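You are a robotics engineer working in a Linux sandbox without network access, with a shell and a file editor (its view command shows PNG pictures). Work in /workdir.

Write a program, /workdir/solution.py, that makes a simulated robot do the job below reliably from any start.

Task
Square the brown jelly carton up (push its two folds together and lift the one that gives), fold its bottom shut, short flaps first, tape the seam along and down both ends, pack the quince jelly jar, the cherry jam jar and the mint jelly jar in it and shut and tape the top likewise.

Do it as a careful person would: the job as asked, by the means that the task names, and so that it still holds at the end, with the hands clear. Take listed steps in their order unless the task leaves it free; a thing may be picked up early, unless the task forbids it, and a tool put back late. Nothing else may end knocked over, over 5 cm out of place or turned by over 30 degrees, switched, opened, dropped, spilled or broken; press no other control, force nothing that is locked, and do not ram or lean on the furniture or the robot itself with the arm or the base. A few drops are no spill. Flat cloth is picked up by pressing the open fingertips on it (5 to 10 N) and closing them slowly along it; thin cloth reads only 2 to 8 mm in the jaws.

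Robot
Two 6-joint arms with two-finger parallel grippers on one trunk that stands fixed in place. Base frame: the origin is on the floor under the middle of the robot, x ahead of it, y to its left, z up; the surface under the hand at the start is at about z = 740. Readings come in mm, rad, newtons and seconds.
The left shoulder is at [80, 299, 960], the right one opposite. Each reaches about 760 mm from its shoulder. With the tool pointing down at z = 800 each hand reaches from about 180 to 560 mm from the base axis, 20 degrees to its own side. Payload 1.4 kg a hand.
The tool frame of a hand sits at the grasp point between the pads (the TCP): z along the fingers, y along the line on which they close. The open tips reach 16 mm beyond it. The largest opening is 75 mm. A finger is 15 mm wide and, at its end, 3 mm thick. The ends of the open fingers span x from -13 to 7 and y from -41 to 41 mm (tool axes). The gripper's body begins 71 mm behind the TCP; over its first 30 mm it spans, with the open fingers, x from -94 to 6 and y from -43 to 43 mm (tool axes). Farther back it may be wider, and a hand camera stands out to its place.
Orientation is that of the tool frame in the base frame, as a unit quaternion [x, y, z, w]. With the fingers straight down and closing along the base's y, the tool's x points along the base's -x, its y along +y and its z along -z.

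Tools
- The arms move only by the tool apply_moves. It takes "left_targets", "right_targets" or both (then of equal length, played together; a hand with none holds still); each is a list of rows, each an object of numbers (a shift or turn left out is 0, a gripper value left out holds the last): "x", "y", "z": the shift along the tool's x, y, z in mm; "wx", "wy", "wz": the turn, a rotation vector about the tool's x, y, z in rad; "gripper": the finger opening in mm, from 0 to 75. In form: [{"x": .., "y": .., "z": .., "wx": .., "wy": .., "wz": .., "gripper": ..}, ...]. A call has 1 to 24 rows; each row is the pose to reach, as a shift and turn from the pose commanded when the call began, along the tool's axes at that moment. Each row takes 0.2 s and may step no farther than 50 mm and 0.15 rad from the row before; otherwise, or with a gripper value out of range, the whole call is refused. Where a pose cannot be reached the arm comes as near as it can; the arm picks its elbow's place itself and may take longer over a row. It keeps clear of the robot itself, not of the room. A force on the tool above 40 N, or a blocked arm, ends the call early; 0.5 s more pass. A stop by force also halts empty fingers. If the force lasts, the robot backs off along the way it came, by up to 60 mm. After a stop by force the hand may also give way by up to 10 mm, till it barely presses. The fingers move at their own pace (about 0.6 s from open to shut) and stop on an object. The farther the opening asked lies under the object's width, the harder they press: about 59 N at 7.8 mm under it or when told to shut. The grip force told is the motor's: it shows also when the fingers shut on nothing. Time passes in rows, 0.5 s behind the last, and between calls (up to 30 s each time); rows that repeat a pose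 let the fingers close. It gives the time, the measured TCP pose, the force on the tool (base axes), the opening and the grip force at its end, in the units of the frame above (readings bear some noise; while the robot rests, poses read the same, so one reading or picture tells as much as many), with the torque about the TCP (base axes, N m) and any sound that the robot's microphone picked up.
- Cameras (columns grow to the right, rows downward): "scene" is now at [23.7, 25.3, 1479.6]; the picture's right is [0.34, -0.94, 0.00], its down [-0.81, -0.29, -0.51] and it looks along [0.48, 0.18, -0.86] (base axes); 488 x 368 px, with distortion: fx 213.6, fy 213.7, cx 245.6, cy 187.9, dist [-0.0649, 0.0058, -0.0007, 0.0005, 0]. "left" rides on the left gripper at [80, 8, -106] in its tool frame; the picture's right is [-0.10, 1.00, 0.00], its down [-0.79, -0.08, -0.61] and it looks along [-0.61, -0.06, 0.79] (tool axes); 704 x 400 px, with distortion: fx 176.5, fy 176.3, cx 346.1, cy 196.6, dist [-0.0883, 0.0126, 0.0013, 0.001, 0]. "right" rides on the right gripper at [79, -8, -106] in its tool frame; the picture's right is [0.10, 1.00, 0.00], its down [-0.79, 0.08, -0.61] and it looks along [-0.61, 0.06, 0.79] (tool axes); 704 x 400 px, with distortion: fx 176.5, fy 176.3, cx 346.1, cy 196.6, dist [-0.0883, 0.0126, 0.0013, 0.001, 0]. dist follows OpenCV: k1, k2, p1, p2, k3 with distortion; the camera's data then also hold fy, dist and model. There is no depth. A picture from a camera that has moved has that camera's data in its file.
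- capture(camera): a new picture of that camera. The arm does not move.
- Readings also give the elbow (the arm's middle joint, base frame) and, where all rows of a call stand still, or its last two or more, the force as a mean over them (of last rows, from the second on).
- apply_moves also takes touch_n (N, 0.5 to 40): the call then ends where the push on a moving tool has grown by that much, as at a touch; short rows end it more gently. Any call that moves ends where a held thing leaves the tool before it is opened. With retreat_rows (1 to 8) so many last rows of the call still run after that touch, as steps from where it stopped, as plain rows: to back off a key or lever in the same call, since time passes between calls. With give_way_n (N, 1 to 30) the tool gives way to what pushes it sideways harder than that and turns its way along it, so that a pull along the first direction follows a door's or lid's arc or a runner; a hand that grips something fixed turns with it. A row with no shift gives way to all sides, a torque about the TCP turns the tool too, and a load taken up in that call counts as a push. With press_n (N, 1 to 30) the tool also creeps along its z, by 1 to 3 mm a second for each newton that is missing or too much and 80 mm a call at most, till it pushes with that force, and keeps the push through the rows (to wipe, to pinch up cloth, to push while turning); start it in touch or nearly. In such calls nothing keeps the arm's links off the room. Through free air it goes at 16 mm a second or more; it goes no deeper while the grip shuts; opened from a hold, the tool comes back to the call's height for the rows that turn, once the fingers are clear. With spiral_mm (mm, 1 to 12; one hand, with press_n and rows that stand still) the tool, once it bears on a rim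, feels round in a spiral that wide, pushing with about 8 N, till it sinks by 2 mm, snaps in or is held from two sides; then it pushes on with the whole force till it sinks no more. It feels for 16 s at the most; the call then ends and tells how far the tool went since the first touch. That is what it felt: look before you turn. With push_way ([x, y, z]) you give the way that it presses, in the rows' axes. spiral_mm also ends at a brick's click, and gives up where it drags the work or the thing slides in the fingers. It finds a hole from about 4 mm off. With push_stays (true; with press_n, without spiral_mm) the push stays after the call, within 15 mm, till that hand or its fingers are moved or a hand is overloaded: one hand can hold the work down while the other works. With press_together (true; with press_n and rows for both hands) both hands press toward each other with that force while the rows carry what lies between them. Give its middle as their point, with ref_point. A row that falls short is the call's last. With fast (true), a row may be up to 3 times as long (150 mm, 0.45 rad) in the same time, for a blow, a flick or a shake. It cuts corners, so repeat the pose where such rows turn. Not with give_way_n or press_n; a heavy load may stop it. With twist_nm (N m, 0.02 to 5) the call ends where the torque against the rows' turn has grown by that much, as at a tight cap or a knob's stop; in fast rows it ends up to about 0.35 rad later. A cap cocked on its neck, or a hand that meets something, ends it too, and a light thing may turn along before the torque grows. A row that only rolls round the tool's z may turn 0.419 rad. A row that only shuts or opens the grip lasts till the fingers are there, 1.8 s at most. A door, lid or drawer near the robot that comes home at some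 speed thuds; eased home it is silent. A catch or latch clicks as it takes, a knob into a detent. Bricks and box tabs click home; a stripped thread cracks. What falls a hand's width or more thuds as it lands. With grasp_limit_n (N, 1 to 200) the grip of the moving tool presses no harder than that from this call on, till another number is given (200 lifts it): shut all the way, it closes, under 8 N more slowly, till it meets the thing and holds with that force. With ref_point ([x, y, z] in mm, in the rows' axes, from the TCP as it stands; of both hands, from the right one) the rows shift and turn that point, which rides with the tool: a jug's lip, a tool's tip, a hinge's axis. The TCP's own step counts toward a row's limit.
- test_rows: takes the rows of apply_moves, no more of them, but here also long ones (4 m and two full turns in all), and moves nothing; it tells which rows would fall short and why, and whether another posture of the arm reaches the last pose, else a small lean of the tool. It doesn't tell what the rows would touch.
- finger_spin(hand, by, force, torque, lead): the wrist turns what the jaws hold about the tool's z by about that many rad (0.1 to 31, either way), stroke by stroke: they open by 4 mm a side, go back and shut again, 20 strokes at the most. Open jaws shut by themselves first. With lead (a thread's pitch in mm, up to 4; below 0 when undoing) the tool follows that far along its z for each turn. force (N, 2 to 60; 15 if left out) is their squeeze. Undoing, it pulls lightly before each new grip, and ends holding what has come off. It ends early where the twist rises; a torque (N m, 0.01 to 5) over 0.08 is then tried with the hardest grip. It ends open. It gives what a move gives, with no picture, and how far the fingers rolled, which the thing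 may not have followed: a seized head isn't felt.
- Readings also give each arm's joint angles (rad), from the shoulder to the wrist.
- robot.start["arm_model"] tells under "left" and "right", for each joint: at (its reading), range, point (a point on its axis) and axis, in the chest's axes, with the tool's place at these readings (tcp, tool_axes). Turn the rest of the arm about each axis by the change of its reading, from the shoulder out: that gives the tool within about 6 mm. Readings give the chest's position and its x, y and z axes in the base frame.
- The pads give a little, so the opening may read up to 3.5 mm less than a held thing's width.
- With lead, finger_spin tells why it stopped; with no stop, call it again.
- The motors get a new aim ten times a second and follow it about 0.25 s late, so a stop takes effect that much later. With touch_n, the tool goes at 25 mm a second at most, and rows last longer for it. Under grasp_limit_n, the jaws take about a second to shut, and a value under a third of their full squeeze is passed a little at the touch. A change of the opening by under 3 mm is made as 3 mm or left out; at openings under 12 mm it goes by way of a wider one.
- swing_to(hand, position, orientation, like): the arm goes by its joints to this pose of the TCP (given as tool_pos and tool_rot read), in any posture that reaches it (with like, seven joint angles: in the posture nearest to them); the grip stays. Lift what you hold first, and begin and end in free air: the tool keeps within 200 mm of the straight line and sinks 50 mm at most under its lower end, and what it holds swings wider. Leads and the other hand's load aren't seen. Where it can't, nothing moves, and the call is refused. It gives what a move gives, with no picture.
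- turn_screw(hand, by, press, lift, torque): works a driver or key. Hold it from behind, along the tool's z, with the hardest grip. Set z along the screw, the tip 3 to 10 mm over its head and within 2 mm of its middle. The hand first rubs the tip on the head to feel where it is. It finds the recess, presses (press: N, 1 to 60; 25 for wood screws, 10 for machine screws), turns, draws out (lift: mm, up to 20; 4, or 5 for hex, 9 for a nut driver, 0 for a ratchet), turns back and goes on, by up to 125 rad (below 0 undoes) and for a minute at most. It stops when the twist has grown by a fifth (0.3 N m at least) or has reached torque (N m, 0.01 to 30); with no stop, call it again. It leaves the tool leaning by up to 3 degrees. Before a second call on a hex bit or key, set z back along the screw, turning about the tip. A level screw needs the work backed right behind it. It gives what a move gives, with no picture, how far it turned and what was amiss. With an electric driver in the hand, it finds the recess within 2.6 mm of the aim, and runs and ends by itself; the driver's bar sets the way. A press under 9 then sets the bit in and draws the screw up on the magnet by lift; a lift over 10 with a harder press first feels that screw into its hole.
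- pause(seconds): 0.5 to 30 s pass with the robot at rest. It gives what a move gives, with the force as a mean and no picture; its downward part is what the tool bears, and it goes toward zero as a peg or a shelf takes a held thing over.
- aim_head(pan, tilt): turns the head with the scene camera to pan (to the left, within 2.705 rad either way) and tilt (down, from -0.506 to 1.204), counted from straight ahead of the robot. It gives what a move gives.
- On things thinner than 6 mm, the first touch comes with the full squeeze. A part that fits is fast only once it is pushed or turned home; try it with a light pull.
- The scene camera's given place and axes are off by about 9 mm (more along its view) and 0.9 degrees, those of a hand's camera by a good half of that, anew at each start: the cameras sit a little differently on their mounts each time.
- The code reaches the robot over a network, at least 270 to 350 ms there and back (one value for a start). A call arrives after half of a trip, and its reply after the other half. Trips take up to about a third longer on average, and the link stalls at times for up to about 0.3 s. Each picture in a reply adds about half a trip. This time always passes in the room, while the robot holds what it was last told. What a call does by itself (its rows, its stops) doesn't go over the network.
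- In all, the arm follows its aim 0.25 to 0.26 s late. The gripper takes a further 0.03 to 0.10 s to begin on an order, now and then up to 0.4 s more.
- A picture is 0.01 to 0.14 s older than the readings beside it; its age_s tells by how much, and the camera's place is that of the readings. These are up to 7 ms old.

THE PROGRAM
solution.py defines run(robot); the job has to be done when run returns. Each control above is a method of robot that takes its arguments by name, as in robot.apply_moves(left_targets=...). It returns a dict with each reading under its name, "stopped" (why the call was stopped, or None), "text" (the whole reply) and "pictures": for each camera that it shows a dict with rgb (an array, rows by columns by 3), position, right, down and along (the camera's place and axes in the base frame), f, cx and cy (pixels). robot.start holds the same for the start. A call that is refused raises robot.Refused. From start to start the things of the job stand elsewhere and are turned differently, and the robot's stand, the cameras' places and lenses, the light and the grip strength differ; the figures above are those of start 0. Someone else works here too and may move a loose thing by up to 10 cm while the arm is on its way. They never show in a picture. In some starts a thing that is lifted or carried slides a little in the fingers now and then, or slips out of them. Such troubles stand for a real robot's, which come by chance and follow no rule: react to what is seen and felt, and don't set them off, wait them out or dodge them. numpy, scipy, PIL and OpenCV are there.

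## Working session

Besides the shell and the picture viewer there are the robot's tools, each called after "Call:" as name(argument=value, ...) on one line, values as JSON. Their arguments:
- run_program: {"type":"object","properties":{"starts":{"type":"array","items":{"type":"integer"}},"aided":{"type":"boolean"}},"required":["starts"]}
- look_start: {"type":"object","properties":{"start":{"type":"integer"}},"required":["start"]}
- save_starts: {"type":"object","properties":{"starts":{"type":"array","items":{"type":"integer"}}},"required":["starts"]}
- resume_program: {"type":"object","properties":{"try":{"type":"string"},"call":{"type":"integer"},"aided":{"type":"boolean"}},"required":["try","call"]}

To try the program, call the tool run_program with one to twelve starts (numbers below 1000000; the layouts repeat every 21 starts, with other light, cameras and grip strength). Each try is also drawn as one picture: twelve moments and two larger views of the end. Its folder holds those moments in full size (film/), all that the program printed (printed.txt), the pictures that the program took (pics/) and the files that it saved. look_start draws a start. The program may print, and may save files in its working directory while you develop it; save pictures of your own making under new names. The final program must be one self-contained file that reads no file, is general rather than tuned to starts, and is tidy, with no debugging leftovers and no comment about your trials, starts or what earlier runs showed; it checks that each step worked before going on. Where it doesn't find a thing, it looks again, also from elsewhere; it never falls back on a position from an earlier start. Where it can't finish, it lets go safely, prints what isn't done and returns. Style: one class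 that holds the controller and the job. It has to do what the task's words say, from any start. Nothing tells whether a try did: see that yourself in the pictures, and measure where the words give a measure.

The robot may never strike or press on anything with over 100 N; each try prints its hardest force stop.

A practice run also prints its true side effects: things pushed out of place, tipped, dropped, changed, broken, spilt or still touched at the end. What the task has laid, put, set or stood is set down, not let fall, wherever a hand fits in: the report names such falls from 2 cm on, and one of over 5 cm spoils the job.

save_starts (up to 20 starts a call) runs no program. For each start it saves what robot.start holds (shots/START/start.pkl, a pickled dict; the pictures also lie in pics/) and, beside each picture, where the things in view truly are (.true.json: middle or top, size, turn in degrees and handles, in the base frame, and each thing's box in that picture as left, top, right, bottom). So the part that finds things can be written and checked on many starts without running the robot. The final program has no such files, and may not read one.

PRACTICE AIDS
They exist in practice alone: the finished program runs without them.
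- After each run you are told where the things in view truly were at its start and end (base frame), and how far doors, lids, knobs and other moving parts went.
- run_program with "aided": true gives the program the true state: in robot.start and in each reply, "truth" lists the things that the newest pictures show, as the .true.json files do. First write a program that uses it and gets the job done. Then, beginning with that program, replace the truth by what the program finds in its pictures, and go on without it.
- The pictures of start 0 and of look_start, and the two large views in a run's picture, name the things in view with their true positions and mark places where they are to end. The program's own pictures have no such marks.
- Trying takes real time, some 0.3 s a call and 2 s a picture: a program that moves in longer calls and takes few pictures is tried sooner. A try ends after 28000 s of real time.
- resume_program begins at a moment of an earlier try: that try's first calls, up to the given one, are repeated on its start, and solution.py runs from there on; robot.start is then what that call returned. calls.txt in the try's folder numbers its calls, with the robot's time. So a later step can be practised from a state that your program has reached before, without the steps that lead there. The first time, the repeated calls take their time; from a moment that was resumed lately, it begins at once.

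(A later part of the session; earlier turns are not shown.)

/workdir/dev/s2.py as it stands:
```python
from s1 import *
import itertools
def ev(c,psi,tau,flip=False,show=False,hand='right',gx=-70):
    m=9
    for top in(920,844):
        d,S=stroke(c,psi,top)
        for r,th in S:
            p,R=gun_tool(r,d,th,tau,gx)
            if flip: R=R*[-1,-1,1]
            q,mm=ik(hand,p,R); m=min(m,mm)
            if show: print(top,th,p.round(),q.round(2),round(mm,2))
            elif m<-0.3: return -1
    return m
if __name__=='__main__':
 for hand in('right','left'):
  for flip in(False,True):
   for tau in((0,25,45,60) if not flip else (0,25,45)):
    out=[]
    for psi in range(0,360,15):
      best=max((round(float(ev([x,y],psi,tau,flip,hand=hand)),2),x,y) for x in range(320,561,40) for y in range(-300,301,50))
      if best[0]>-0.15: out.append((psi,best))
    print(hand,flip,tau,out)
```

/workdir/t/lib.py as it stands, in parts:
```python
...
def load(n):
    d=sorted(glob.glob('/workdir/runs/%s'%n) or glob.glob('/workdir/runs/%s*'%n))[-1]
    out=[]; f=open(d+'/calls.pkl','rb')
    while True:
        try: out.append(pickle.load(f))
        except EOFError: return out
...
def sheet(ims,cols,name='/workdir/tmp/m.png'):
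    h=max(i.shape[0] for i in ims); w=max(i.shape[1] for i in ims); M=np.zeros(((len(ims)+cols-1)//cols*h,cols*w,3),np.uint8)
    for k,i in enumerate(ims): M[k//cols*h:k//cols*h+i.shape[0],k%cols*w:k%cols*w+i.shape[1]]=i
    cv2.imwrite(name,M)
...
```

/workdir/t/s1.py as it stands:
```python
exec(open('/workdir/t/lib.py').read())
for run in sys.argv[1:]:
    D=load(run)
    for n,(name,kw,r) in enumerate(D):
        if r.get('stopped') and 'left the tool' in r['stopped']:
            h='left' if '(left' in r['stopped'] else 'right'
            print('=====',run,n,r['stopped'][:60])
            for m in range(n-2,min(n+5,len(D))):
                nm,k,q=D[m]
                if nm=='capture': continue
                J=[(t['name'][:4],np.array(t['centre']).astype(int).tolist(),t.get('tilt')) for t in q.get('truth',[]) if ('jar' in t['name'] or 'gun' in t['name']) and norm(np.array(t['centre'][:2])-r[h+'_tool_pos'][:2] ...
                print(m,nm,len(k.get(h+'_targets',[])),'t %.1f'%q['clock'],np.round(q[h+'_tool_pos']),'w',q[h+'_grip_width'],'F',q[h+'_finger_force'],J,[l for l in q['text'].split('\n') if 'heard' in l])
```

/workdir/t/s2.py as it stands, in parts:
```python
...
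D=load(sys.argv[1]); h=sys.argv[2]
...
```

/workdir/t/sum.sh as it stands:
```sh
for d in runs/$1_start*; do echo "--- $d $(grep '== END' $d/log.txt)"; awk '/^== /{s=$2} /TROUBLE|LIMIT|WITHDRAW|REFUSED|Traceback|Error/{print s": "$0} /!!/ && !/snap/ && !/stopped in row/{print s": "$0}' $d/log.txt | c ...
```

```bash
cd /workdir; bash t/sum.sh 079 190 9
```

```text
--- runs/079_start28 == END call 363 t=685
10: TROUBLE #275 stopped in row 20 (right hand): the held thing left the tool; the commanded pose is now the measured one ['seal:1942', 'tape:1972', 'travel:1058', 'play:2165', 'play:946']
10: TROUBLE #302 no hand reaches there ['seal:1936', 'carry_gun:1912', 'best:1573']
10: TROUBLE #341 no hand reaches there ['seal:1936', 'carry_gun:1912', 'best:1573']
10: TROUBLE #361 no hand reaches there ['seal:1936', 'carry_gun:1912', 'best:1573']
    flaps [98. 92.] flaps [82. 88.]
--- runs/079_start41 == END call 464 t=924
1: TROUBLE #59 the views of the carton disagree ['calibrate:1259']
8:   LIMIT -0.07 left 3 [389.1 100.  814.8]
8:   LIMIT -0.02 left 3 [389.2 100.  824.9]
10: TROUBLE #395 the tape does not hold ['seal:1946', 'check_tape:2018']
10: TROUBLE #400 the carton has moved ['seal:1939', 'drag:1709', 'approach:1580', 'confirm:1223']
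10:    !! #456 apply_moves None ['right hand out of reach, approached as far as the arm can: row 8 (row 8: the arm would meet the other arm; short by 6.0 mm and 0.017 rad)']
10: TROUBLE #456 a pose was out of reach ['seal:1942', 'tape:1979', 'run:1961', 'follow:965', 'move:962', 'play:2165', 'play:946']
10:    !! #458 apply_moves None ['right hand out of reach, approached as far as the arm can: row 1 (row 1: the arm would meet the other arm; short by 5.0 mm and 0.017 rad)']
10: WITHDRAW FAILED a pose was out of reach
    flaps [ 94. 106.] flaps [94. 88.] hub_shift [ 2.2 -2.9 -3.6] taped 0.4166666666666667 taped 0.0 taped 0.0 flaps [46. 54.] flaps [48. 52.] flaps [82. 92.] hub_shift [ 0.1 -3.4 -4.8]
--- runs/079_start64 == END call 625 t=1254
4: TROUBLE #112 stopped in row 10 (right hand): the held thing left the tool; the commanded pose is now the measured one ['slide:1535', 'take_stock:1358', 'clear_jars:1464', 'shift_jar:1418'
16: TROUBLE #526 the tape gun has slid in the fingers ['seal:1942', 'tape:1973', 'gun_shift:2002']
    flaps [96. 96.] flaps [86. 98.] hub_shift [-0.4 -0.7 3.9] taped 1.0 taped 0.9166666666666666 taped 1.0 flaps [60. 96.] flaps [88. 84.] hub_shift [ 8.5 -0.9 -4.9] flaps [54. 52.] flaps [86. 84.] hub_shift [ 4.6 -0.4 -0.4] taped 1.0 taped 1.0 taped 1.0
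--- runs/079_start65 == END call 90 t=174
3: TROUBLE #69 stopped in row 15 (right hand): the force on the tool passed its limit at 40 N (the readings are from after the stop); the commanded pose is now the measured one ['choose_gun_
3: WITHDRAW FAILED stopped in row 3 (right hand): the force on the tool passed its limit at 46 N (the readings are from after the stop); the commanded pose is now the measured one
3: WITHDRAW FAILED stopped in row 3 (right hand): the force on the tool passed its limit at 46 N (the readings are from after the stop); the commanded pose is now the measured one
3: WITHDRAW FAILED stopped in row 3 (right hand): the force on the tool passed its limit at 50 N (the readings are from after the stop); the commanded pose is now the measured one
3: WITHDRAW FAILED stopped in row 3 (right hand): the force on the tool passed its limit at 45 N (the readings are from after the stop); the commanded pose is now the measured one
   
--- runs/079_start66 == END call 643 t=1312
12: TROUBLE #414 the jar is not where it was ['pack:1488', 'take_jar:1390']
    flaps [92. 86.] flaps [94. 84.] hub_shift [-0.8 -0.5 0.5] taped 1.0 taped 1.0 taped 1.0 flaps [60. 96.] flaps [82. 74.] hub_shift [ 2. -0.7 0.2] taped 1.0 taped 1.0 taped 1.0
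--- runs/079_start67 == END call 551 t=1148
    flaps [110. 96.] flaps [94. 90.] hub_shift [0.5 1.1 1.1] taped 1.0 taped 1.0 taped 1.0 flaps [64. 94.] flaps [88. 86.] hub_shift [2.3 0.8 0.5] taped 1.0 taped 1.0 taped 1.0
--- runs/079_start68 == END call 497 t=992
4: TROUBLE #112 stopped in row 5 (left hand): the held thing left the tool; the commanded pose is now the measured one ['slide:1535', 'take_stock:1358', 'clear_jars:1464', 'shift_jar:1418', 
4: TROUBLE #163 the grip missed ['slide:1535', 'take_stock:1356', 'find_jars:2142', 'find_jars:1323', 'find_jars:2142', 'find_jars:1322', 'right_jar:1437', 'pick:2151', 'pick:1082']
13: TROUBLE #439 the grip missed ['pack:1488', 'take_jar:1391', 'pick:2151', 'pick:1082']
13:   LIMIT -0.02 left 3 [483.5 544.3 943.1]
13: TROUBLE #457 the grip missed ['pack:1488', 'take_jar:1391', 'pick:2151', 'pick:1082']
13:   LIMIT -0.02 left 3 [486.7 538.3 943. ]
13: TROUBLE #475 the grip missed ['pack:1488', 'take_jar:1391', 'pick:2151', 'pick:1082']
13:   LIMIT -0.02 left 3 [486.7 538.7 943. ]
13: TROUBLE #493 the grip missed ['pack:1488', 'take_jar:1391', 'pick:2151', 'pick:1082']
    flaps [94. 94.] flaps [84. 88.] hub_shift [3.9 0.1 0.6] taped 1.0 taped 1.0 taped 1.0
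--- runs/079_start72 == END call 360 t=685
4: TROUBLE #95 the grip missed ['slide:1535', 'take_stock:1358', 'clear_jars:1464', 'shift_jar:1417', 'take_jar:1391', 'pick:2151', 'pick:1082']
5: TROUBLE #187 no hand reaches there ['<lambda>:2025', 'carry_gun:1912', 'best:1573']
5: TROUBLE #190 no hand reaches there ['<lambda>:2025', 'carry_gun:1912', 'best:1573']
5: TROUBLE #193 no hand reaches there ['<lambda>:2025', 'carry_gun:1912', 'best:1573']
10: TROUBLE #344 stopped in row 6 (right hand): the held thing left the tool; the commanded pose is now the measured one ['seal:1942', 'tape:1972', 'travel:1058', 'play:2165', 'play:946']
10: TROUBLE #352 no hand reaches there ['seal:1936', 'carry_gun:1912', 'best:1573']
10: TROUBLE #355 no hand reaches there ['seal:1936', 'carry_gun:1912', 'best:1573']
10: TROUBLE #358 no hand reaches there ['seal:1936', 'carry_gun:1912', 'best:1573']
    flaps [94. 92.] flaps [96. 90.]
--- runs/079_start74 == END call 261 t=485
4: TROUBLE #105 stopped in row 1 (right hand): the held thing left the tool; the commanded pose is now the measured one ['slide:1535', 'take_stock:1358', 'clear_jars:1464', 'shift_jar:1418',
5: TROUBLE #221 something blocks the fingers ['<lambda>:2025', 'carry_gun:1913', 'take_gun:1905', 'pick:2151', 'pick:1079']
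5: TROUBLE #233 something blocks the fingers ['<lambda>:2025', 'carry_gun:1913', 'take_gun:1905', 'pick:2151', 'pick:1079']
5: TROUBLE #245 something blocks the fingers ['<lambda>:2025', 'carry_gun:1913', 'take_gun:1905', 'pick:2151', 'pick:1079']
5: TROUBLE #257 something blocks the fingers ['<lambda>:2025', 'carry_gun:1913', 'take_gun:1905', 'pick:2151', 'pick:1079']
   
--- runs/079_start75 == END call 602 t=1211
4: TROUBLE #102 the jar is not where it was ['slide:1535', 'take_stock:1358', 'clear_jars:1464', 'shift_jar:1417', 'take_jar:1390']
17: TROUBLE #591 no hand reaches there ['return_gun:1923', 'carry_gun:1912', 'best:1573']
17: TROUBLE #594 no hand reaches there ['return_gun:1923', 'carry_gun:1912', 'best:1573']
17: TROUBLE #597 no hand reaches there ['return_gun:1923', 'carry_gun:1912', 'best:1573']
17: TROUBLE #600 no hand reaches there ['return_gun:1923', 'carry_gun:1912', 'best:1573']
    flaps [96. 96.] flaps [94. 88.] hub_shift [ 3.1 -0.4 -5.3] taped 1.0 taped 1.0 taped 1.0 flaps [60. 94.] flaps [88. 86.] hub_shift [-1.2 -0. -2.2] taped 1.0 taped 1.0 taped 1.0
--- runs/079_start76 == END call 613 t=1238
4: TROUBLE #92 the jar is not where it was ['slide:1535', 'take_stock:1358', 'clear_jars:1464', 'shift_jar:1417', 'take_jar:1390']
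16: TROUBLE #507 the tape gun has slid in the fingers ['seal:1942', 'tape:1973', 'gun_shift:2002']
16:   LIMIT -0.07 right 3 [ 581.1 -396.   851.5]
16: WITHDRAW FAILED stopped in row 16 (right hand): the arm was blocked; the commanded pose is now the measured one
    flaps [94. 94.] flaps [94. 88.] hub_shift [-0.5 0.5 -1.8] taped 1.0 taped 1.0 taped 1.0 flaps [60. 92.] flaps [86. 84.] hub_shift [ 2. 0.8 -13.9] flaps [54. 50.] flaps [84. 84.] hub_shift [2.8 0.9 0.6] taped 1.0 taped 1.0 taped 1.0
--- runs/079_start79 == END call 562 t=1213
10:    !! #301 apply_moves None ['the left forearm leant on something, up to 6 N']
    flaps [90. 80.] flaps [80. 84.] hub_shift [ 0.4 0.5 -0.2] taped 1.0 taped 1.0 taped 1.0 flaps [62. 94.] flaps [84. 86.] hub_shift [1.1 0.3 1.2] taped 1.0 taped 1.0 taped 1.0
```

```bash
cd /workdir && for s in 28 72; do echo "#### $s"; sed -n '/== 4 /,$p' runs/079_start$s/log.txt | grep -v "measure\|route" | cut -c1-200 | tail -42; done; cat t/s2.py
```

```text
#### 28
== 4 make room call 72 t=128 cpu=11
  #76 pick right [ 387.5 -277.1  785. ] z [0.0, 0.0, -1.0] | quin[488 300 776] cher[666 246 776] mint[ 383 -269  776] blue[ 539 -406  769]y10
    width 52.9
  #82 release right [ 240. -560.  785.] width 52.9
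  #91 pick left [496.2 283.4 785. ] z [0.0, 0.0, -1.0] | quin[488 300 776] cher[666 246 776] mint[ 242 -552  776] blue[ 539 -406  769]y10
    width 52.9
  #97 release left [340. 540. 785.] width 52.9
  #110 jars quin[353.8 532. ] cher[673.9 228.9] mint[ 238.6 -557. ] | quin[337 552 776] cher[666 246 776] mint[ 242 -552  776] blue[ 539 -406  769]y10
== 5 lay the tape gun ready call 120 t=219 cpu=16
  #124 pick right [ 495.1 -442.1  764. ] z [0.7, 0.12, -0.71] | quin[337 552 776] cher[666 246 776] mint[ 242 -552  776] blue[ 539 -406  769]y10
    width 21.8
  #130 release right [ 557.  -507.7  764. ] width 21.8
  #136 gun [ 582. -457.  769.] 46 1 | blue[ 581 -445  769]y45
== 6 calibrate there call 136 t=245 cpu=18
== 7 square the carton up call 190 t=351 cpu=23
  #191 jars quin[350.4 534.1] cher[671.1 229.1] mint[ 235.9 -559.2] | quin[337 552 776] cher[666 246 776] mint[ 242 -552  776] blue[ 581 -445  769]y45
  #191 gun [ 579. -457.  769.] 46 1 | blue[ 581 -445  769]y45
  fit 0.96 [429.6 -27.4 -92.9   2. ]
  fit 0.87 [436.1  56.5 -93.7  91.3]
== 8 turn it bottom up call 219 t=401 cpu=25
== 9 fold the bottom's short flaps call 230 t=433 cpu=27
  flaps [98. 92.] true [383.1   5.  866.4] 87.7 open 91 tilt 0 rb=92 lb=93
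== 10 shut and tape the bottom call 239 t=462 cpu=27
  flaps [82. 88.] true [435.5  14.7 866.3] 151.6 open 87 tilt 0 fb=90 ft=1 rb=92 bb=90 lb=93
  #269 pick right [ 554.7 -502.7  764. ] z [0.24, 0.24, -0.94] | cher[666 246 776] mint[ 242 -552  776] blue[ 581 -445  769]y45
    width 21.8
  #291 gun [ 674. -324.  769.] 128 1 | mint[ 242 -552  776]
TROUBLE #302 no hand reaches there ['seal:1936', 'carry_gun:1912', 'best:1573']
  #341 gun [ 668. -327.  769.] 130 1 | mint[ 242 -552  776]
TROUBLE #341 no hand reaches there ['seal:1936', 'carry_gun:1912', 'best:1573']
  #352 gun [ 673. -320.  769.] 127 1 | mint[ 242 -552  776]
  #361 gun [ 677. -322.  769.] 126 1 | blue[ 680 -307  789]t90y134
TROUBLE #361 no hand reaches there ['seal:1936', 'carry_gun:1912', 'best:1573']
== END call 363 t=685
#### 72
  #91 pick left [489.7  52.5 792. ] z [0.5, -0.28, -0.82] | quin[501  48 776] cher[ 248 -445  776] mint[ 299 -549  776] blue[ 539 -706  769]y10
TROUBLE #95 the grip missed ['slide:1535', 'take_stock:1358', 'clear_jars:1464', 'shift_jar:1417', 'take_jar:1391', 'pick:2151', 'pick:1082']
  #104 fallen 3 ['quince'] [549.2   0.8 767. ] -15 1 | quin[557 -12 776] cher[ 248 -445  776] mint[ 299 -549  776] blue[ 539 -706  769]y10
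  #107 fallen 4 ['quince'] [539.6 -12.6 767. ] 19 2 | quin[557 -12 776] cher[ 248 -445  776] mint[ 299 -549  776] blue[ 539 -706  769]y10
  #108 fallen 5 ['quince'] [547.  -12.6 767. ] 15 3 | quin[557 -12 776] cher[ 248 -445  776] mint[ 299 -549  776] blue[ 539 -706  769]y10
  #112 fallen 6 ['quince'] [547.  -12.2 767. ] 15 4 | quin[557 -12 776] cher[ 248 -445  776] mint[ 299 -549  776] blue[ 539 -706  769]y10
  #114 pick right [558.6  -9.1 767. ] z [0.51, 0.14, -0.85] | quin[557 -12 776] cher[ 248 -445  776] mint[ 299 -549  776]
    width 51.5
  #120 release right [ 406.  -110.4  766. ] width 51.5
  #126 jars quin[ 398.5 -104.1] cher[ 239.9 -439.4] mint[ 289.6 -541.5] | quin[ 407 -109  776] cher[ 248 -445  776] mint[ 299 -549  776] blue[ 539 -706  769]y10
  #133 pick left [ 396.5 -105.8  792. ] z [0.37, -0.44, -0.82] | quin[ 407 -109  776] cher[ 248 -445  776] mint[ 299 -549  776] blue[ 539 -706  769]y10
    width 51.5
  #139 release left [620. 320. 792.] width 51.5
  #153 jars quin[615. 319.] cher[ 239.8 -439.2] mint[ 289.6 -541.8] | quin[626 314 776] cher[ 248 -445  776] mint[ 299 -549  776] blue[ 539 -706  769]y10
== 5 lay the tape gun ready call 171 t=320 cpu=26
  #175 pick right [ 410.3 -735.7  764. ] z [0.69, 0.14, -0.71] | quin[626 314 776] cher[ 248 -445  776] mint[ 299 -549  776] blue[ 539 -706  769]y10
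    width 22.0
  #181 release right [ 380.5 -657.7  764. ] width 21.8
  #187 gun [ 479. -576.  769.] 47 -1 | blue[ 495 -592  769]y30
TROUBLE #187 no hand reaches there ['<lambda>:2025', 'carry_gun:1912', 'best:1573']
TROUBLE #190 no hand reaches there ['<lambda>:2025', 'carry_gun:1912', 'best:1573']
TROUBLE #193 no hand reaches there ['<lambda>:2025', 'carry_gun:1912', 'best:1573']
  #200 gun [ 482. -584.  769.] 31 1 | blue[ 495 -592  769]y30
== 6 calibrate there call 200 t=361 cpu=31
== 7 square the carton up call 251 t=466 cpu=36
  #252 jars quin[611.6 317.4] cher[ 240.1 -440.5] mint[ 290.8 -543.2] | quin[626 314 776] cher[ 248 -445  776] mint[ 299 -549  776] blue[ 495 -592  769]y30
  #252 gun [ 481. -576.  769.] 49 -1 | blue[ 495 -592  769]y30
  fit 0.97 [410.4 -14.4 -87.3   2. ]
  fit 0.83 [409.1  69.3 -87.2  89.2]
== 8 turn it bottom up call 280 t=516 cpu=38
  #284 gun [ 487. -585.  769.] 30 1 | blue[ 495 -592  769]y30
== 9 fold the bottom's short flaps call 295 t=553 cpu=40
  flaps [94. 92.] true [402.5  -6.9 866.4] 90.0 open 90 tilt 0 rb=93 lb=94
== 10 shut and tape the bottom call 304 t=582 cpu=41
  flaps [96. 90.] true [451.9   5.  866.3] 150.3 open 87 tilt 0 fb=90 rb=93 bb=90 lb=94
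  #338 pick right [ 454.3 -623.7  764. ] z [0.29, 0.18, -0.94] | quin[626 314 776] cher[ 248 -445  776] mint[ 299 -549  776] blue[ 495 -592  769]y30
    width 21.8
  #352 gun [ 530. -556.  769.] 76 -1 | blue[ 540 -567  769]y48
TROUBLE #352 no hand reaches there ['seal:1936', 'carry_gun:1912', 'best:1573']
TROUBLE #355 no hand reaches there ['seal:1936', 'carry_gun:1912', 'best:1573']
TROUBLE #358 no hand reaches there ['seal:1936', 'carry_gun:1912', 'best:1573']
== END call 360 t=685
exec(open('/workdir/t/lib.py').read())
D=load(sys.argv[1]); h=sys.argv[2]
for m in range(int(sys.argv[3]),int(sys.argv[4])):
    nm,k,q=D[m]
    if h+'_tool_pos' in q: last=q
    J=[(t['name'][:4],np.array(t['centre']).astype(int).tolist(),t.get('tilt')) for t in q.get('truth',[]) if ('jar' in t['name'] or 'gun' in t['name']) and norm(np.array(t['centre'][:2])-last[h+'_tool_pos'][:2])<170]
    print(m,nm,k.get('camera',len(k.get(h+'_targets',[]))),'t %.1f'%last['clock'],np.round(last[h+'_tool_pos']),'w',last[h+'_grip_width'],'F',last[h+'_finger_force'],J,[l for l in q['text'].split('\n') if 'heard' in l])
```

```bash
cd /workdir && cat src/b_vision.py | sed -n '215,439p'; cat t/lib.py
```

```text
def jar_colours(view):
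    """How much each pixel looks like a gold lid, like jelly, and like a glare or a label."""
    bright, yellow = view.light - view.table_light, ramp(view.lime - 0.15 * view.warm, 0.03, 0.07)
    gold = yellow * np.maximum(ramp(view.warm - 1.3 * view.lime, 0, 0.1), ramp(bright, 0.1, 0.2))
    red, green = view.warm - 3 * view.lime - 0.4 * np.minimum(bright, 0), np.minimum(view.lime - view.warm, view.lime - 0.1)
    return gold, np.maximum(ramp(red, 0.55, 0.8), ramp(green, 0, 0.12)), ramp(bright, 0.3, 0.45)


def find_jars(view, middle, half):
    """Standing jars near a place, by their gold or glaring lids, the clearest first."""
    lid = np.maximum(*view.jar_colours[::2])
    grid, disc = plan_view(middle, half, 4, JAR_TOP), norm(plan_view(NONE, 24, 4, 0)) < 23
    filled = cv2.filter2D(sample(lid, project(view, grid)), -1, disc / disc.sum())
    places, filled = grid[filled > 0.6], filled[filled > 0.6]
    if not len(places):
        return []
    away = bearing(places - view.eye)[:, None]
    spokes = heading(away + np.arange(-110, 111, 10))
    scores = (filled - sample(lid, project(view, places[:, None] + 37 * spokes)).mean(1)) * in_sight(view, places)
    jars = []
    while scores.max() > 0.45:
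        k = scores.argmax()
        gap = 0.6 * norm(places[k] - view.eye) / view.focal[0]
        inside, outside = (LID_RADIUS - gap) * spokes[k], (LID_RADIUS + gap) * spokes[k]
        at = level(climb(lambda xy: edge_strength(view, level(xy, JAR_TOP) + inside, level(xy, JAR_TOP) + outside),
                         places[k, :2], vec(1, 1))[0], JAR_TOP)
        body = project(view, at - 26 * heading(away[k] + np.arange(-45, 46, 15)) - np.r_[22:66:6][:, None, None] * UP)
        green, orange = (np.percentile(sample(image, body), 70) for image in (view.lime, view.brown))
        jars.append(SimpleNamespace(at=at, score=scores[k], green=green, orange=orange, slant=slant(view, at), eye=view.eye))
        scores[norm(places - places[k]) < 48] = 0
    return jars


def lying_jar_fit(view, middles, axes):
    """How well jars with these middles and directions to their lids fit a view: lid, body, and nothing around."""
    middles, axes = middles[..., None, :], axes[..., None, :]
    to_eye = unit(view.eye - middles)
    side, facing = unit(cross(axes, to_eye)), np.sign(dot(axes, to_eye))[..., None]
    angles = np.arange(15, 180, 30)[:, None]
    near_half = cos(angles) * side + sin(angles) * cross(side, axes)
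    gold, jelly, glare = view.jar_colours

    def mean(image, rings, spokes=near_half):
        points = np.concatenate([middles + along * axes + radius * spokes for along, radius in rings], -2)
        return sample(image, project(view, points)).mean(-1)

    lid = mean(np.maximum(gold, 0.7 * glare), [(27, 25), (33, 25), (36, 24 * (facing < 0))])
    body = mean(np.maximum(jelly, 0.7 * glare), product(range(-29, 12, 10), [25]))
    coloured = np.max(view.jar_colours, 0)
    ends = mean(coloured, [(42, -26 * facing), (-41, 26 * facing)])
    return (lid + body - ends - mean(coloured, product((-25, -5, 15, 30), (-32, 32)), side)) / 2


def find_lying_jar(views, panels, places):
    """The lying jar that fits the views best near one of the places, if any does."""
    shown = np.array([in_sight(view, places, 10) & (slant(view, places) < 1.4)
                      & (hits(panels, view.eye, places - view.eye).min(1) > 1) for view in views])
    patches = places[:, None] + 15 * heading(np.arange(0, 360, 45))
    coloured = [sample(np.max(view.jar_colours[:2], 0), project(view, patches)).mean(1) for view in views]
    likely = np.argsort(-(coloured * shown).sum(0) / np.maximum(shown.sum(0), 1))[:150]
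    axes = heading(np.arange(0, 360, 20))
    fits = np.array([lying_jar_fit(view, places[likely, None], axes) for view in views])
    weights = shown[:, likely, None]
    means = (fits * weights).sum(0) / (weights.sum(0) + 0.5)
    k, turned = np.unravel_index(means.argmax(), means.shape)
    place, views = places[likely[k]], [view for view, shows in zip(views, shown[:, likely[k]]) if shows]
    if means.max() < 0.2:
        return None
    pose, score = climb(lambda pose: np.mean([lying_jar_fit(view, level(pose, place[2]), heading(pose[2])) for view in views]),
                        np.r_[place[:2], bearing(axes[turned])], vec(3, 3, 5))
    jar = SimpleNamespace(at=level(pose, place[2]), axis=heading(pose[2]), eyes=[view.eye for view in views])
    return jar if score > 0.45 else None


def from_two_sides(point, eyes):
    """Whether the eyes look at a point from directions that differ enough to tell a standing jar from a lying one."""
    rays = unit(point - np.array(eyes))
    return norm(rays[:, None] - rays).max() > 0.35


def find_gun(view, middle, half):
    """The lying tape gun near a place, by its blue handle and hub and its roll; one find for each side that fits."""
    blue, orange = ramp(-view.warm, 0.1, 0.25), ramp(view.warm, 0.3, 0.45)
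    patch = plan_view(NONE, 80, 5, 0).reshape(-1, 3)
    bar, hub, ring = patch[np.abs(patch[:, 1]) <= 35], patch[norm(patch) < 35], patch[np.abs(norm(patch) - 44) < 7]
    weight = np.clip(np.minimum(1.4 - np.abs(bar[:, 1]) / 18, 5 - np.abs(bar[:, 0]) / 14), -0.5, 1)
    weight /= weight.clip(0).sum()

    def score(pose, side):
        R = lying_axes(pose[2], side)
        handle = level(pose, GUN_HEIGHT)
        top = level(handle + R @ (HUB - HANDLE), GUN_HEIGHT + HUB[2])
        return (look_up(view, blue, handle + bar @ R.T) @ weight + 0.6 * look_up(view, blue, top + hub).mean()
                + 0.4 * look_up(view, orange - blue, top + ring).mean()) / 2

    grid = plan_view(middle, half, 6, GUN_HEIGHT)
    mask = (sample(blue, project(view, grid)) > 0.5) & in_picture(view, project(view, grid))
    _, labels, stats, _ = cv2.connectedComponentsWithStats(mask.astype(np.uint8))
    spots = [grid[labels == k].mean(0)[:2] for k in np.argsort(-stats[:, 4])[:6] if k and stats[k, 4] > 20]
    guesses = [np.r_[spot, yaw] for spot in spots for yaw in range(0, 360, 15)]
    guns = []
    for side in (1, -1) if guesses else ():
        guess = max(guesses, key=lambda pose: score(pose, side))
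        pose, height = climb(lambda pose: score(pose, side), guess, vec(6, 6, 3))
        axes = lying_axes(pose[2], side)
        guns.append(SimpleNamespace(at=level(pose, GUN_HEIGHT) - axes @ HANDLE, axes=axes, score=height))
    return [gun for gun in guns if gun.score > 0.58 and slant(view, gun.at) < 1.45]


def hub_shift(view, at, axes):
    """How far the held gun's hub is from where it should be, along the gun's axes."""
    spokes = heading(np.arange(0, 360, 10)) @ axes.T
    hub = at + axes @ HUB
    spokes = spokes[in_picture(view, project(view, hub + 40 * spokes), 8)]

    def score(shift, gap):
        inner, outer = (sample(view.warm, project(view, hub + axes @ shift + (36 + g) * spokes)) for g in (-gap, gap))
        return np.mean(np.tanh(outer / 0.3) - np.tanh(inner / 0.3))

    shift = NONE
    for gap in (9, 4, 1.5):
        shift, fit = climb(lambda shift: score(shift, gap), shift, np.full(3, gap / 3))
    return shift if fit > 0.8 else np.full(3, np.inf)


def taped(view, middle, along, across, span):
    """The share of a stretch on the carton's face that differs in colour from the card on both sides of it."""
    points = middle + np.linspace(*span, 12)[:, None, None] * along + vec(-44, -8, 8, 44)[:, None] * across
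    points = points[in_sight(view, points).all(1)]
    if len(points) < 6:
        return np.nan
    colours = np.stack([sample(image, project(view, points)) for image in (view.light, view.warm, view.lime)], -1)
    return np.mean(dot(colours[:, 1] - colours[:, 0], colours[:, 2] - colours[:, 3]) > 0.07 ** 2)


def bare_table(view, grid):
    """Which points of a plan view show the grey table."""
    pixels = project(view, grid)
    warm, lime, light = (sample(cv2.GaussianBlur(image, (0, 0), 1), pixels)
                         for image in (view.warm, view.lime, view.light - view.table_light))
    grey = (np.abs(warm) < 0.1) & (np.abs(lime) < 0.05) & (light > -0.6) & (light < 0.4)
    return grey & in_sight(view, grid) & (grid[..., 0] > 180)


# ---------------------------------------------------------------- calibration

# One estimate holds each arm's errors with its camera's, those of the scene camera, and the carton's state.
PARTS = {'left': np.arange(18), 'right': 18 + np.arange(18), 'scene': 36 + np.arange(6)}
CARTON = 42 + np.arange(12)
ARM_SPREAD = np.repeat([0.035, 5, 0.02, 1, 0.006], [6, 3, 3, 3, 3])
SPREAD = np.r_[ARM_SPREAD, ARM_SPREAD, 5, 5, 9, 0.01, 0.01, 0.01, np.zeros(12)]
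JITTER = np.repeat([1.2, 0.005], 3)     # of a hand's camera from one picture to the next


def place_camera(view, estimate, jitter=np.zeros(6)):
    errors = estimate[PARTS[view.name]]
    p, R = view.told if view.name == 'scene' else true_chain(view.name, errors, view.q, view.loads)[:2]
    twist = rodrigues(errors[-3:] + jitter[3:])
    view.eye = p + R @ (TIP + twist @ (view.mount[0] - TIP) + errors[-6:-3] + jitter[:3])
    view.axes = R @ twist @ view.mount[1]


def camera_mount(views):
    """The place of a hand's camera in its tool's axes, from where the dark corners of the open fingers show."""
    view, light = views[0], np.mean([view.light for view in views], 0)
    view.eye, view.axes = view.mount
    corners, steps, seen = vec((5, 39, 14.5), (5, -39, 14.5)), np.arange(1.5, 8)[:, None], []
    for corner in corners:
        mirror, pixel = np.sign(corner), project(view, corner)
        edges = project(view, corner + mirror * [-1.5 * EY - steps * EX, EY + steps * vec(0, 0.5, -2)]) - pixel
        across = unit(edges[:, -1:] - edges[:, :1])[..., ::-1] * [1, -1]
        across *= np.sign(dot(across, edges[:, -1:] - edges[::-1, -1:]))[..., None]

        def score(at):
            outer, inner = (sample(light, at[..., None, None, :] + edges + s * across) for s in (1, -1))
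            return np.tanh(2 * (outer - inner)).mean((-1, -2))

        trials = pixel + vec(*product(range(-18, 19), repeat=2))
        seen.append(climb(score, trials[score(trials).argmax()], vec(0.5, 0.5))[0])

    def misses(eye):
        view.eye = eye
        return (project(view, corners) - seen).ravel()

    return least_squares(misses, view.eye).x, view.axes


def refine(view, stance, estimate, covariance):
    """Updates the estimate from the carton's outline. Also gives the share of the outline that then fits."""
    size = len(estimate)
    start = np.r_[estimate, np.zeros(6)]
    prior = np.diag(np.r_[np.zeros(size), (JITTER * (0.15 if view.name == 'scene' else 1)) ** 2])
    prior[:size, :size] = covariance
    spread = np.sqrt(np.diag(prior))
    active = [k for k in np.r_[PARTS[view.name], CARTON, size:size + 6] if spread[k] > 0]

    def panels_at(x):
        place_camera(view, x, x[size:])
        return carton_panels(stance, x[CARTON])

    def seen_at(x):
        points = rim_points(panels_at(x), rim, lift)
        return dot(project(view, points), across)

    x, reach = start, 28
    for _ in range(7):
        rim, lift, _, across, offset = match_outline(view, panels_at(x), reach)
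        found = np.isfinite(offset)
        if found.sum() < 20:
            return estimate, covariance, 0
        slopes, now = np.zeros((len(rim), size + 6)), seen_at(x)
        for k in active:
            slopes[:, k] = (seen_at(x + 0.01 * spread[k] * (np.arange(size + 6) == k)) - now) / (0.01 * spread[k])
        slopes, miss = slopes[found], offset[found]
        wanted, expected = miss + slopes @ (x - start), slopes @ prior @ slopes.T
        reach = min(reach, 2 + 3 * np.sqrt(np.median(np.diag(expected))))
        for scale in (reach / 2, reach / 4, reach / 6):
            noise = 0.4 ** 2 * max(1, found.sum() / 30) * (1 + (miss / max(scale, 0.6)) ** 2) * max(1, scale / 2)
            gain = np.linalg.solve(expected + np.diag(noise), slopes @ prior).T
            x = start + gain @ wanted
            miss = wanted - slopes @ (x - start)
        reach = max(3, round(reach * 0.6))
    panels_at(x)
    after = (prior - gain @ slopes @ prior)[:size, :size]
    return x[:size], (after + after.T) / 2, np.count_nonzero(np.abs(miss) < 1.2) / len(rim)
import pickle,glob,sys,time
exec(open('/workdir/src/a_geometry.py').read()); exec(open('/workdir/src/b_vision.py').read())
np.set_printoptions(precision=1,suppress=True,linewidth=190)
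def load(n):
    d=sorted(glob.glob('/workdir/runs/%s'%n) or glob.glob('/workdir/runs/%s*'%n))[-1]
    out=[]; f=open(d+'/calls.pkl','rb')
    while True:
        try: out.append(pickle.load(f))
        except EOFError: return out
def reading(r,h): return np.array(r[h+'_tool_pos']),Rotation.from_quat(r[h+'_tool_rot']).as_matrix()
def mounts(start):
    M={'scene':(NONE,np.eye(3)),'cast':{n:colour_cast(make_view(p)) for n,p in start['pictures'].items()}}
    for h in HANDS:
        v=make_view(start['pictures'][h]); p,R=reading(start,h); M[h]=(R.T@(v.eye-p),R.T@v.axes)
    return M
def view_of(pic,name,last,M,est):
    v=make_view(pic,M['cast'][name]); v.name=name; v.mount=M[name]; v.told=(v.eye,v.axes); v.loads=[]; v.rgb=pic['rgb']
    if name!='scene':
        R=v.axes@M[name][1].T; v.q=solve(name,v.eye-R@M[name][0],R)[0]
    place_camera(v,est); C=[];Rr=[]
    for h in HANDS:
        c,r=arm_balls(true_chain(h,est[PARTS[h]],solve(h,*reading(last,h))[0]),last[h+'_grip_width'])
        if h==name: c,r=c[:8],r[:8]
        C.append(c);Rr.append(r)
    v.balls=(np.concatenate(C),np.concatenate(Rr)); return v
def truth_flat(r):
    for t in r.get('truth',[]):
        if t['name']=='brown jelly carton inside':
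            return np.r_[(np.array(t['top'])+turn(UP,t['yaw'])@[75,44,0])[:2],t['yaw']]
def draw(v,panels,im=None,sc=2):
    im=cv2.resize(v.rgb[...,::-1].copy(),None,fx=sc,fy=sc,interpolation=cv2.INTER_CUBIC)
    rim,lift,pts,across,off=match_outline(v,panels,3)
    for p,o in zip(project(v,pts),off): cv2.circle(im,tuple(np.round((p+.5)*sc-.5).astype(int)),1,(0,255,0) if abs(o)<1.2 else (0,0,255),-1)
    return im
def sheet(ims,cols,name='/workdir/tmp/m.png'):
    h=max(i.shape[0] for i in ims); w=max(i.shape[1] for i in ims); M=np.zeros(((len(ims)+cols-1)//cols*h,cols*w,3),np.uint8)
    for k,i in enumerate(ims): M[k//cols*h:k//cols*h+i.shape[0],k%cols*w:k%cols*w+i.shape[1]]=i
    cv2.imwrite(name,M)
def truth_state(r,psi_hint=None):
    """stance, state from the truth; unknown flaps nan"""
    T={t['name'].replace('brown jelly carton ',''):t for t in r.get('truth',[])}
    a=[T[k]['now'] if k!='back wall' else 180-T[k]['now'] for k in('left wall','right wall','back wall') if k in T]
    deg=a[0] if a else 90; e=vec(cos(deg),0,sin(deg)); mid={'front':-75*e,'right':110*EX,'back':75*e,'left':-110*EX}; A=[];B=[];fl=[]
    for k,m in mid.items():
        h=50.5 if k in('front','back') else 46.75
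        if k+' wall' in T: A.append(m*1.015); B.append(T[k+' wall']['centre'])
        for e2,sg in(('bottom',-1),('top',1)):
            n='%s %s flap'%(k,e2)
            if n in T: A.append(m+sg*h*EY); B.append(T[n]['pivot']); fl.append((np.array(T[n]['pivot']),T[n]['now']))
    if 'brown jelly carton' in T: A.append(mid['front']); B.append(T['brown jelly carton']['centre'])
    if len(A)<3: return None,None
    A=np.array(A);B=np.array(B,float); R=Rotation.align_vectors(B-B.mean(0),A-A.mean(0))[0].as_matrix(); o=B.mean(0)-R@A.mean(0)
    if R[2,2]>.99: stance='lying'; psi=bearing(R[:,0])
    elif abs(R[2,1])>.99:
        stance='stilted' if o[2]>830 else 'upright'; psi=bearing(R[:,0])
        if psi_hint is not None: psi=psi_hint+wrap(psi-psi_hint,180)
        else: psi=psi%180 if psi%180>45 else psi%180+180
        if R[2,1]<0: deg=180-deg
    elif abs(R[2,0])>.99: stance='on end'; psi=bearing(R[:,1])-90
    else: return 'tilted',np.r_[o,deg]
    st=np.r_[o[:2],psi,deg,np.zeros(8)]; P=carton_panels(stance,st); hinge=P[4:,0]+P[4:,1]/2; st[4:]=np.nan
    for p,now in fl: st[4+norm(hinge-p).argmin()]=now
    if abs(carton_middle(stance,st)[2]-o[2])>6: return 'lifted',np.r_[o,deg]
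    return stance,st
import json
def start_views(cams=('scene','left','right')):
    for k in range(20):
        S=pickle.load(open('/workdir/shots/%d/start.pkl'%k,'rb')); M=mounts(S)
        for cam in cams:
            yield 's%d'%k,view_of(S['pictures'][cam],cam,S,M,np.zeros(54)),json.load(open('/workdir/shots/%d/pics/000_%s.true.json'%(k,cam)))['things']
def run_views(run,cams=('scene','left','right')):
    D=load(run); M=mounts(D[0][2])
    for name,kw,r in D:
        if 'left_tool_pos' in r: last=r
        if name=='capture' and kw['camera'] in cams: yield run,view_of(r['pictures'][kw['camera']],kw['camera'],last,M,np.zeros(54)),r['truth']
```

```bash
cd /workdir && python3 t/s2.py 079_start28 right 268 281 | cut -c1-220; python3 t/s2.py 079_start72 right 337 350 | cut -c1-220; ls runs/079_start28/film; cat > t/p1.py <<'E'
# p1.py RUN call... : recorded pictures
exec(open('/workdir/t/lib.py').read())
ims=[]
for a in sys.argv[1:]:
    if '_start' in a: D=load(a); continue
    m=int(a)
    while D[m][0]!='capture': m+=1
    c=D[m][1]['camera']; im=D[m][2]['pictures'][c]['rgb'][...,::-1].copy()
    if c=='scene': im=cv2.resize(im[30:300,10:485],(704,400),interpolation=cv2.INTER_CUBIC)
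    cv2.putText(im,'%d %s'%(m,c),(5,15),0,.5,(0,0,255),1); ims.append(im)
sheet(ims,2)
E
python3 t/p1.py 079_start28 290 360 079_start72 186 199 351 354
```

```text
268 pause 0 t 520.4 [ 551. -510.  861.] w 60.1 F 0.1 [('blue', [581, -445, 769], 0)] []
269 capture right t 520.4 [ 551. -510.  861.] w 60.1 F 0.1 [('blue', [581, -445, 769], 0)] []
270 apply_moves 4 t 522.8 [ 547. -503.  812.] w 60.1 F 0.1 [('blue', [581, -445, 769], 0)] []
271 apply_moves 1 t 523.9 [ 546. -501.  810.] w 60.1 F 0.1 [('blue', [581, -445, 769], 0)] []
272 apply_moves 5 t 525.7 [ 559. -489.  767.] w 60.1 F 0.0 [('blue', [581, -445, 769], 0)] []
273 apply_moves 2 t 527.3 [ 559. -490.  766.] w 21.8 F 55.8 [('blue', [581, -445, 769], 0)] []
274 apply_moves 3 t 528.8 [ 558. -485.  796.] w 21.8 F 56.3 [('blue', [579, -442, 798], 0)] []
275 apply_moves 20 t 533.9 [ 638. -282. 1013.] w 0.0 F 38.6 [('blue', [679, -306, 790], 90)] ['heard: thud']
276 pause 0 t 535.7 [ 638. -282. 1013.] w 0.0 F 38.5 [('blue', [680, -307, 789], 90)] []
277 apply_moves 1 t 536.7 [ 638. -282. 1010.] w 0.0 F 37.8 [('blue', [680, -307, 789], 90)] []
278 apply_moves 0 t 539.4 [ 638. -282. 1010.] w 0.0 F 38.2 [('blue', [680, -307, 789], 90)] []
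279 apply_moves 0 t 542.4 [ 638. -282. 1010.] w 0.0 F 38.4 [('blue', [680, -307, 789], 90)] []
280 swing_to 0 t 543.5 [ 638. -282. 1010.] w 0.0 F 37.8 [('blue', [680, -307, 789], 90)] []
337 pause 0 t 646.4 [ 437. -650.  862.] w 60.3 F 0.0 [('blue', [495, -592, 769], 0)] []
338 capture right t 646.4 [ 437. -650.  862.] w 60.3 F 0.0 [('blue', [495, -592, 769], 0)] []
339 apply_moves 4 t 648.9 [ 442. -646.  817.] w 60.3 F 0.1 [('blue', [495, -592, 769], 0)] []
340 apply_moves 1 t 650.2 [ 441. -646.  812.] w 60.3 F 0.0 [('blue', [495, -592, 769], 0)] []
341 apply_moves 5 t 652.0 [ 457. -637.  763.] w 60.3 F 0.1 [('blue', [495, -592, 769], 0)] []
342 apply_moves 2 t 653.6 [ 457. -637.  762.] w 21.8 F 53.9 [('blue', [495, -592, 769], 0)] []
343 apply_moves 3 t 655.1 [ 459. -634.  797.] w 21.8 F 53.9 [('blue', [496, -590, 802], 1)] []
344 apply_moves 20 t 657.1 [ 543. -568.  865.] w 0.0 F 41.1 [('blue', [540, -567, 769], 0)] []
345 pause 0 t 658.9 [ 543. -569.  865.] w 0.0 F 41.0 [('blue', [540, -567, 769], 0)] []
346 apply_moves 1 t 660.0 [ 542. -568.  864.] w 0.0 F 41.0 [('blue', [540, -567, 769], 0)] []
347 apply_moves 0 t 662.6 [ 542. -568.  864.] w 0.0 F 40.8 [('blue', [540, -567, 769], 0)] []
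348 apply_moves 0 t 665.9 [ 542. -568.  864.] w 0.0 F 40.8 [('blue', [540, -567, 769], 0)] []
349 swing_to 0 t 666.9 [ 543. -568.  864.] w 0.0 F 40.7 [('blue', [540, -567, 769], 0)] []
00_0s.png
01_48s.png
02_84s.png
03_160s.png
04_219s.png
05_300s.png
06_379s.png
07_433s.png
08_484s.png
09_583s.png
10_625s.png
11_686s.png
```

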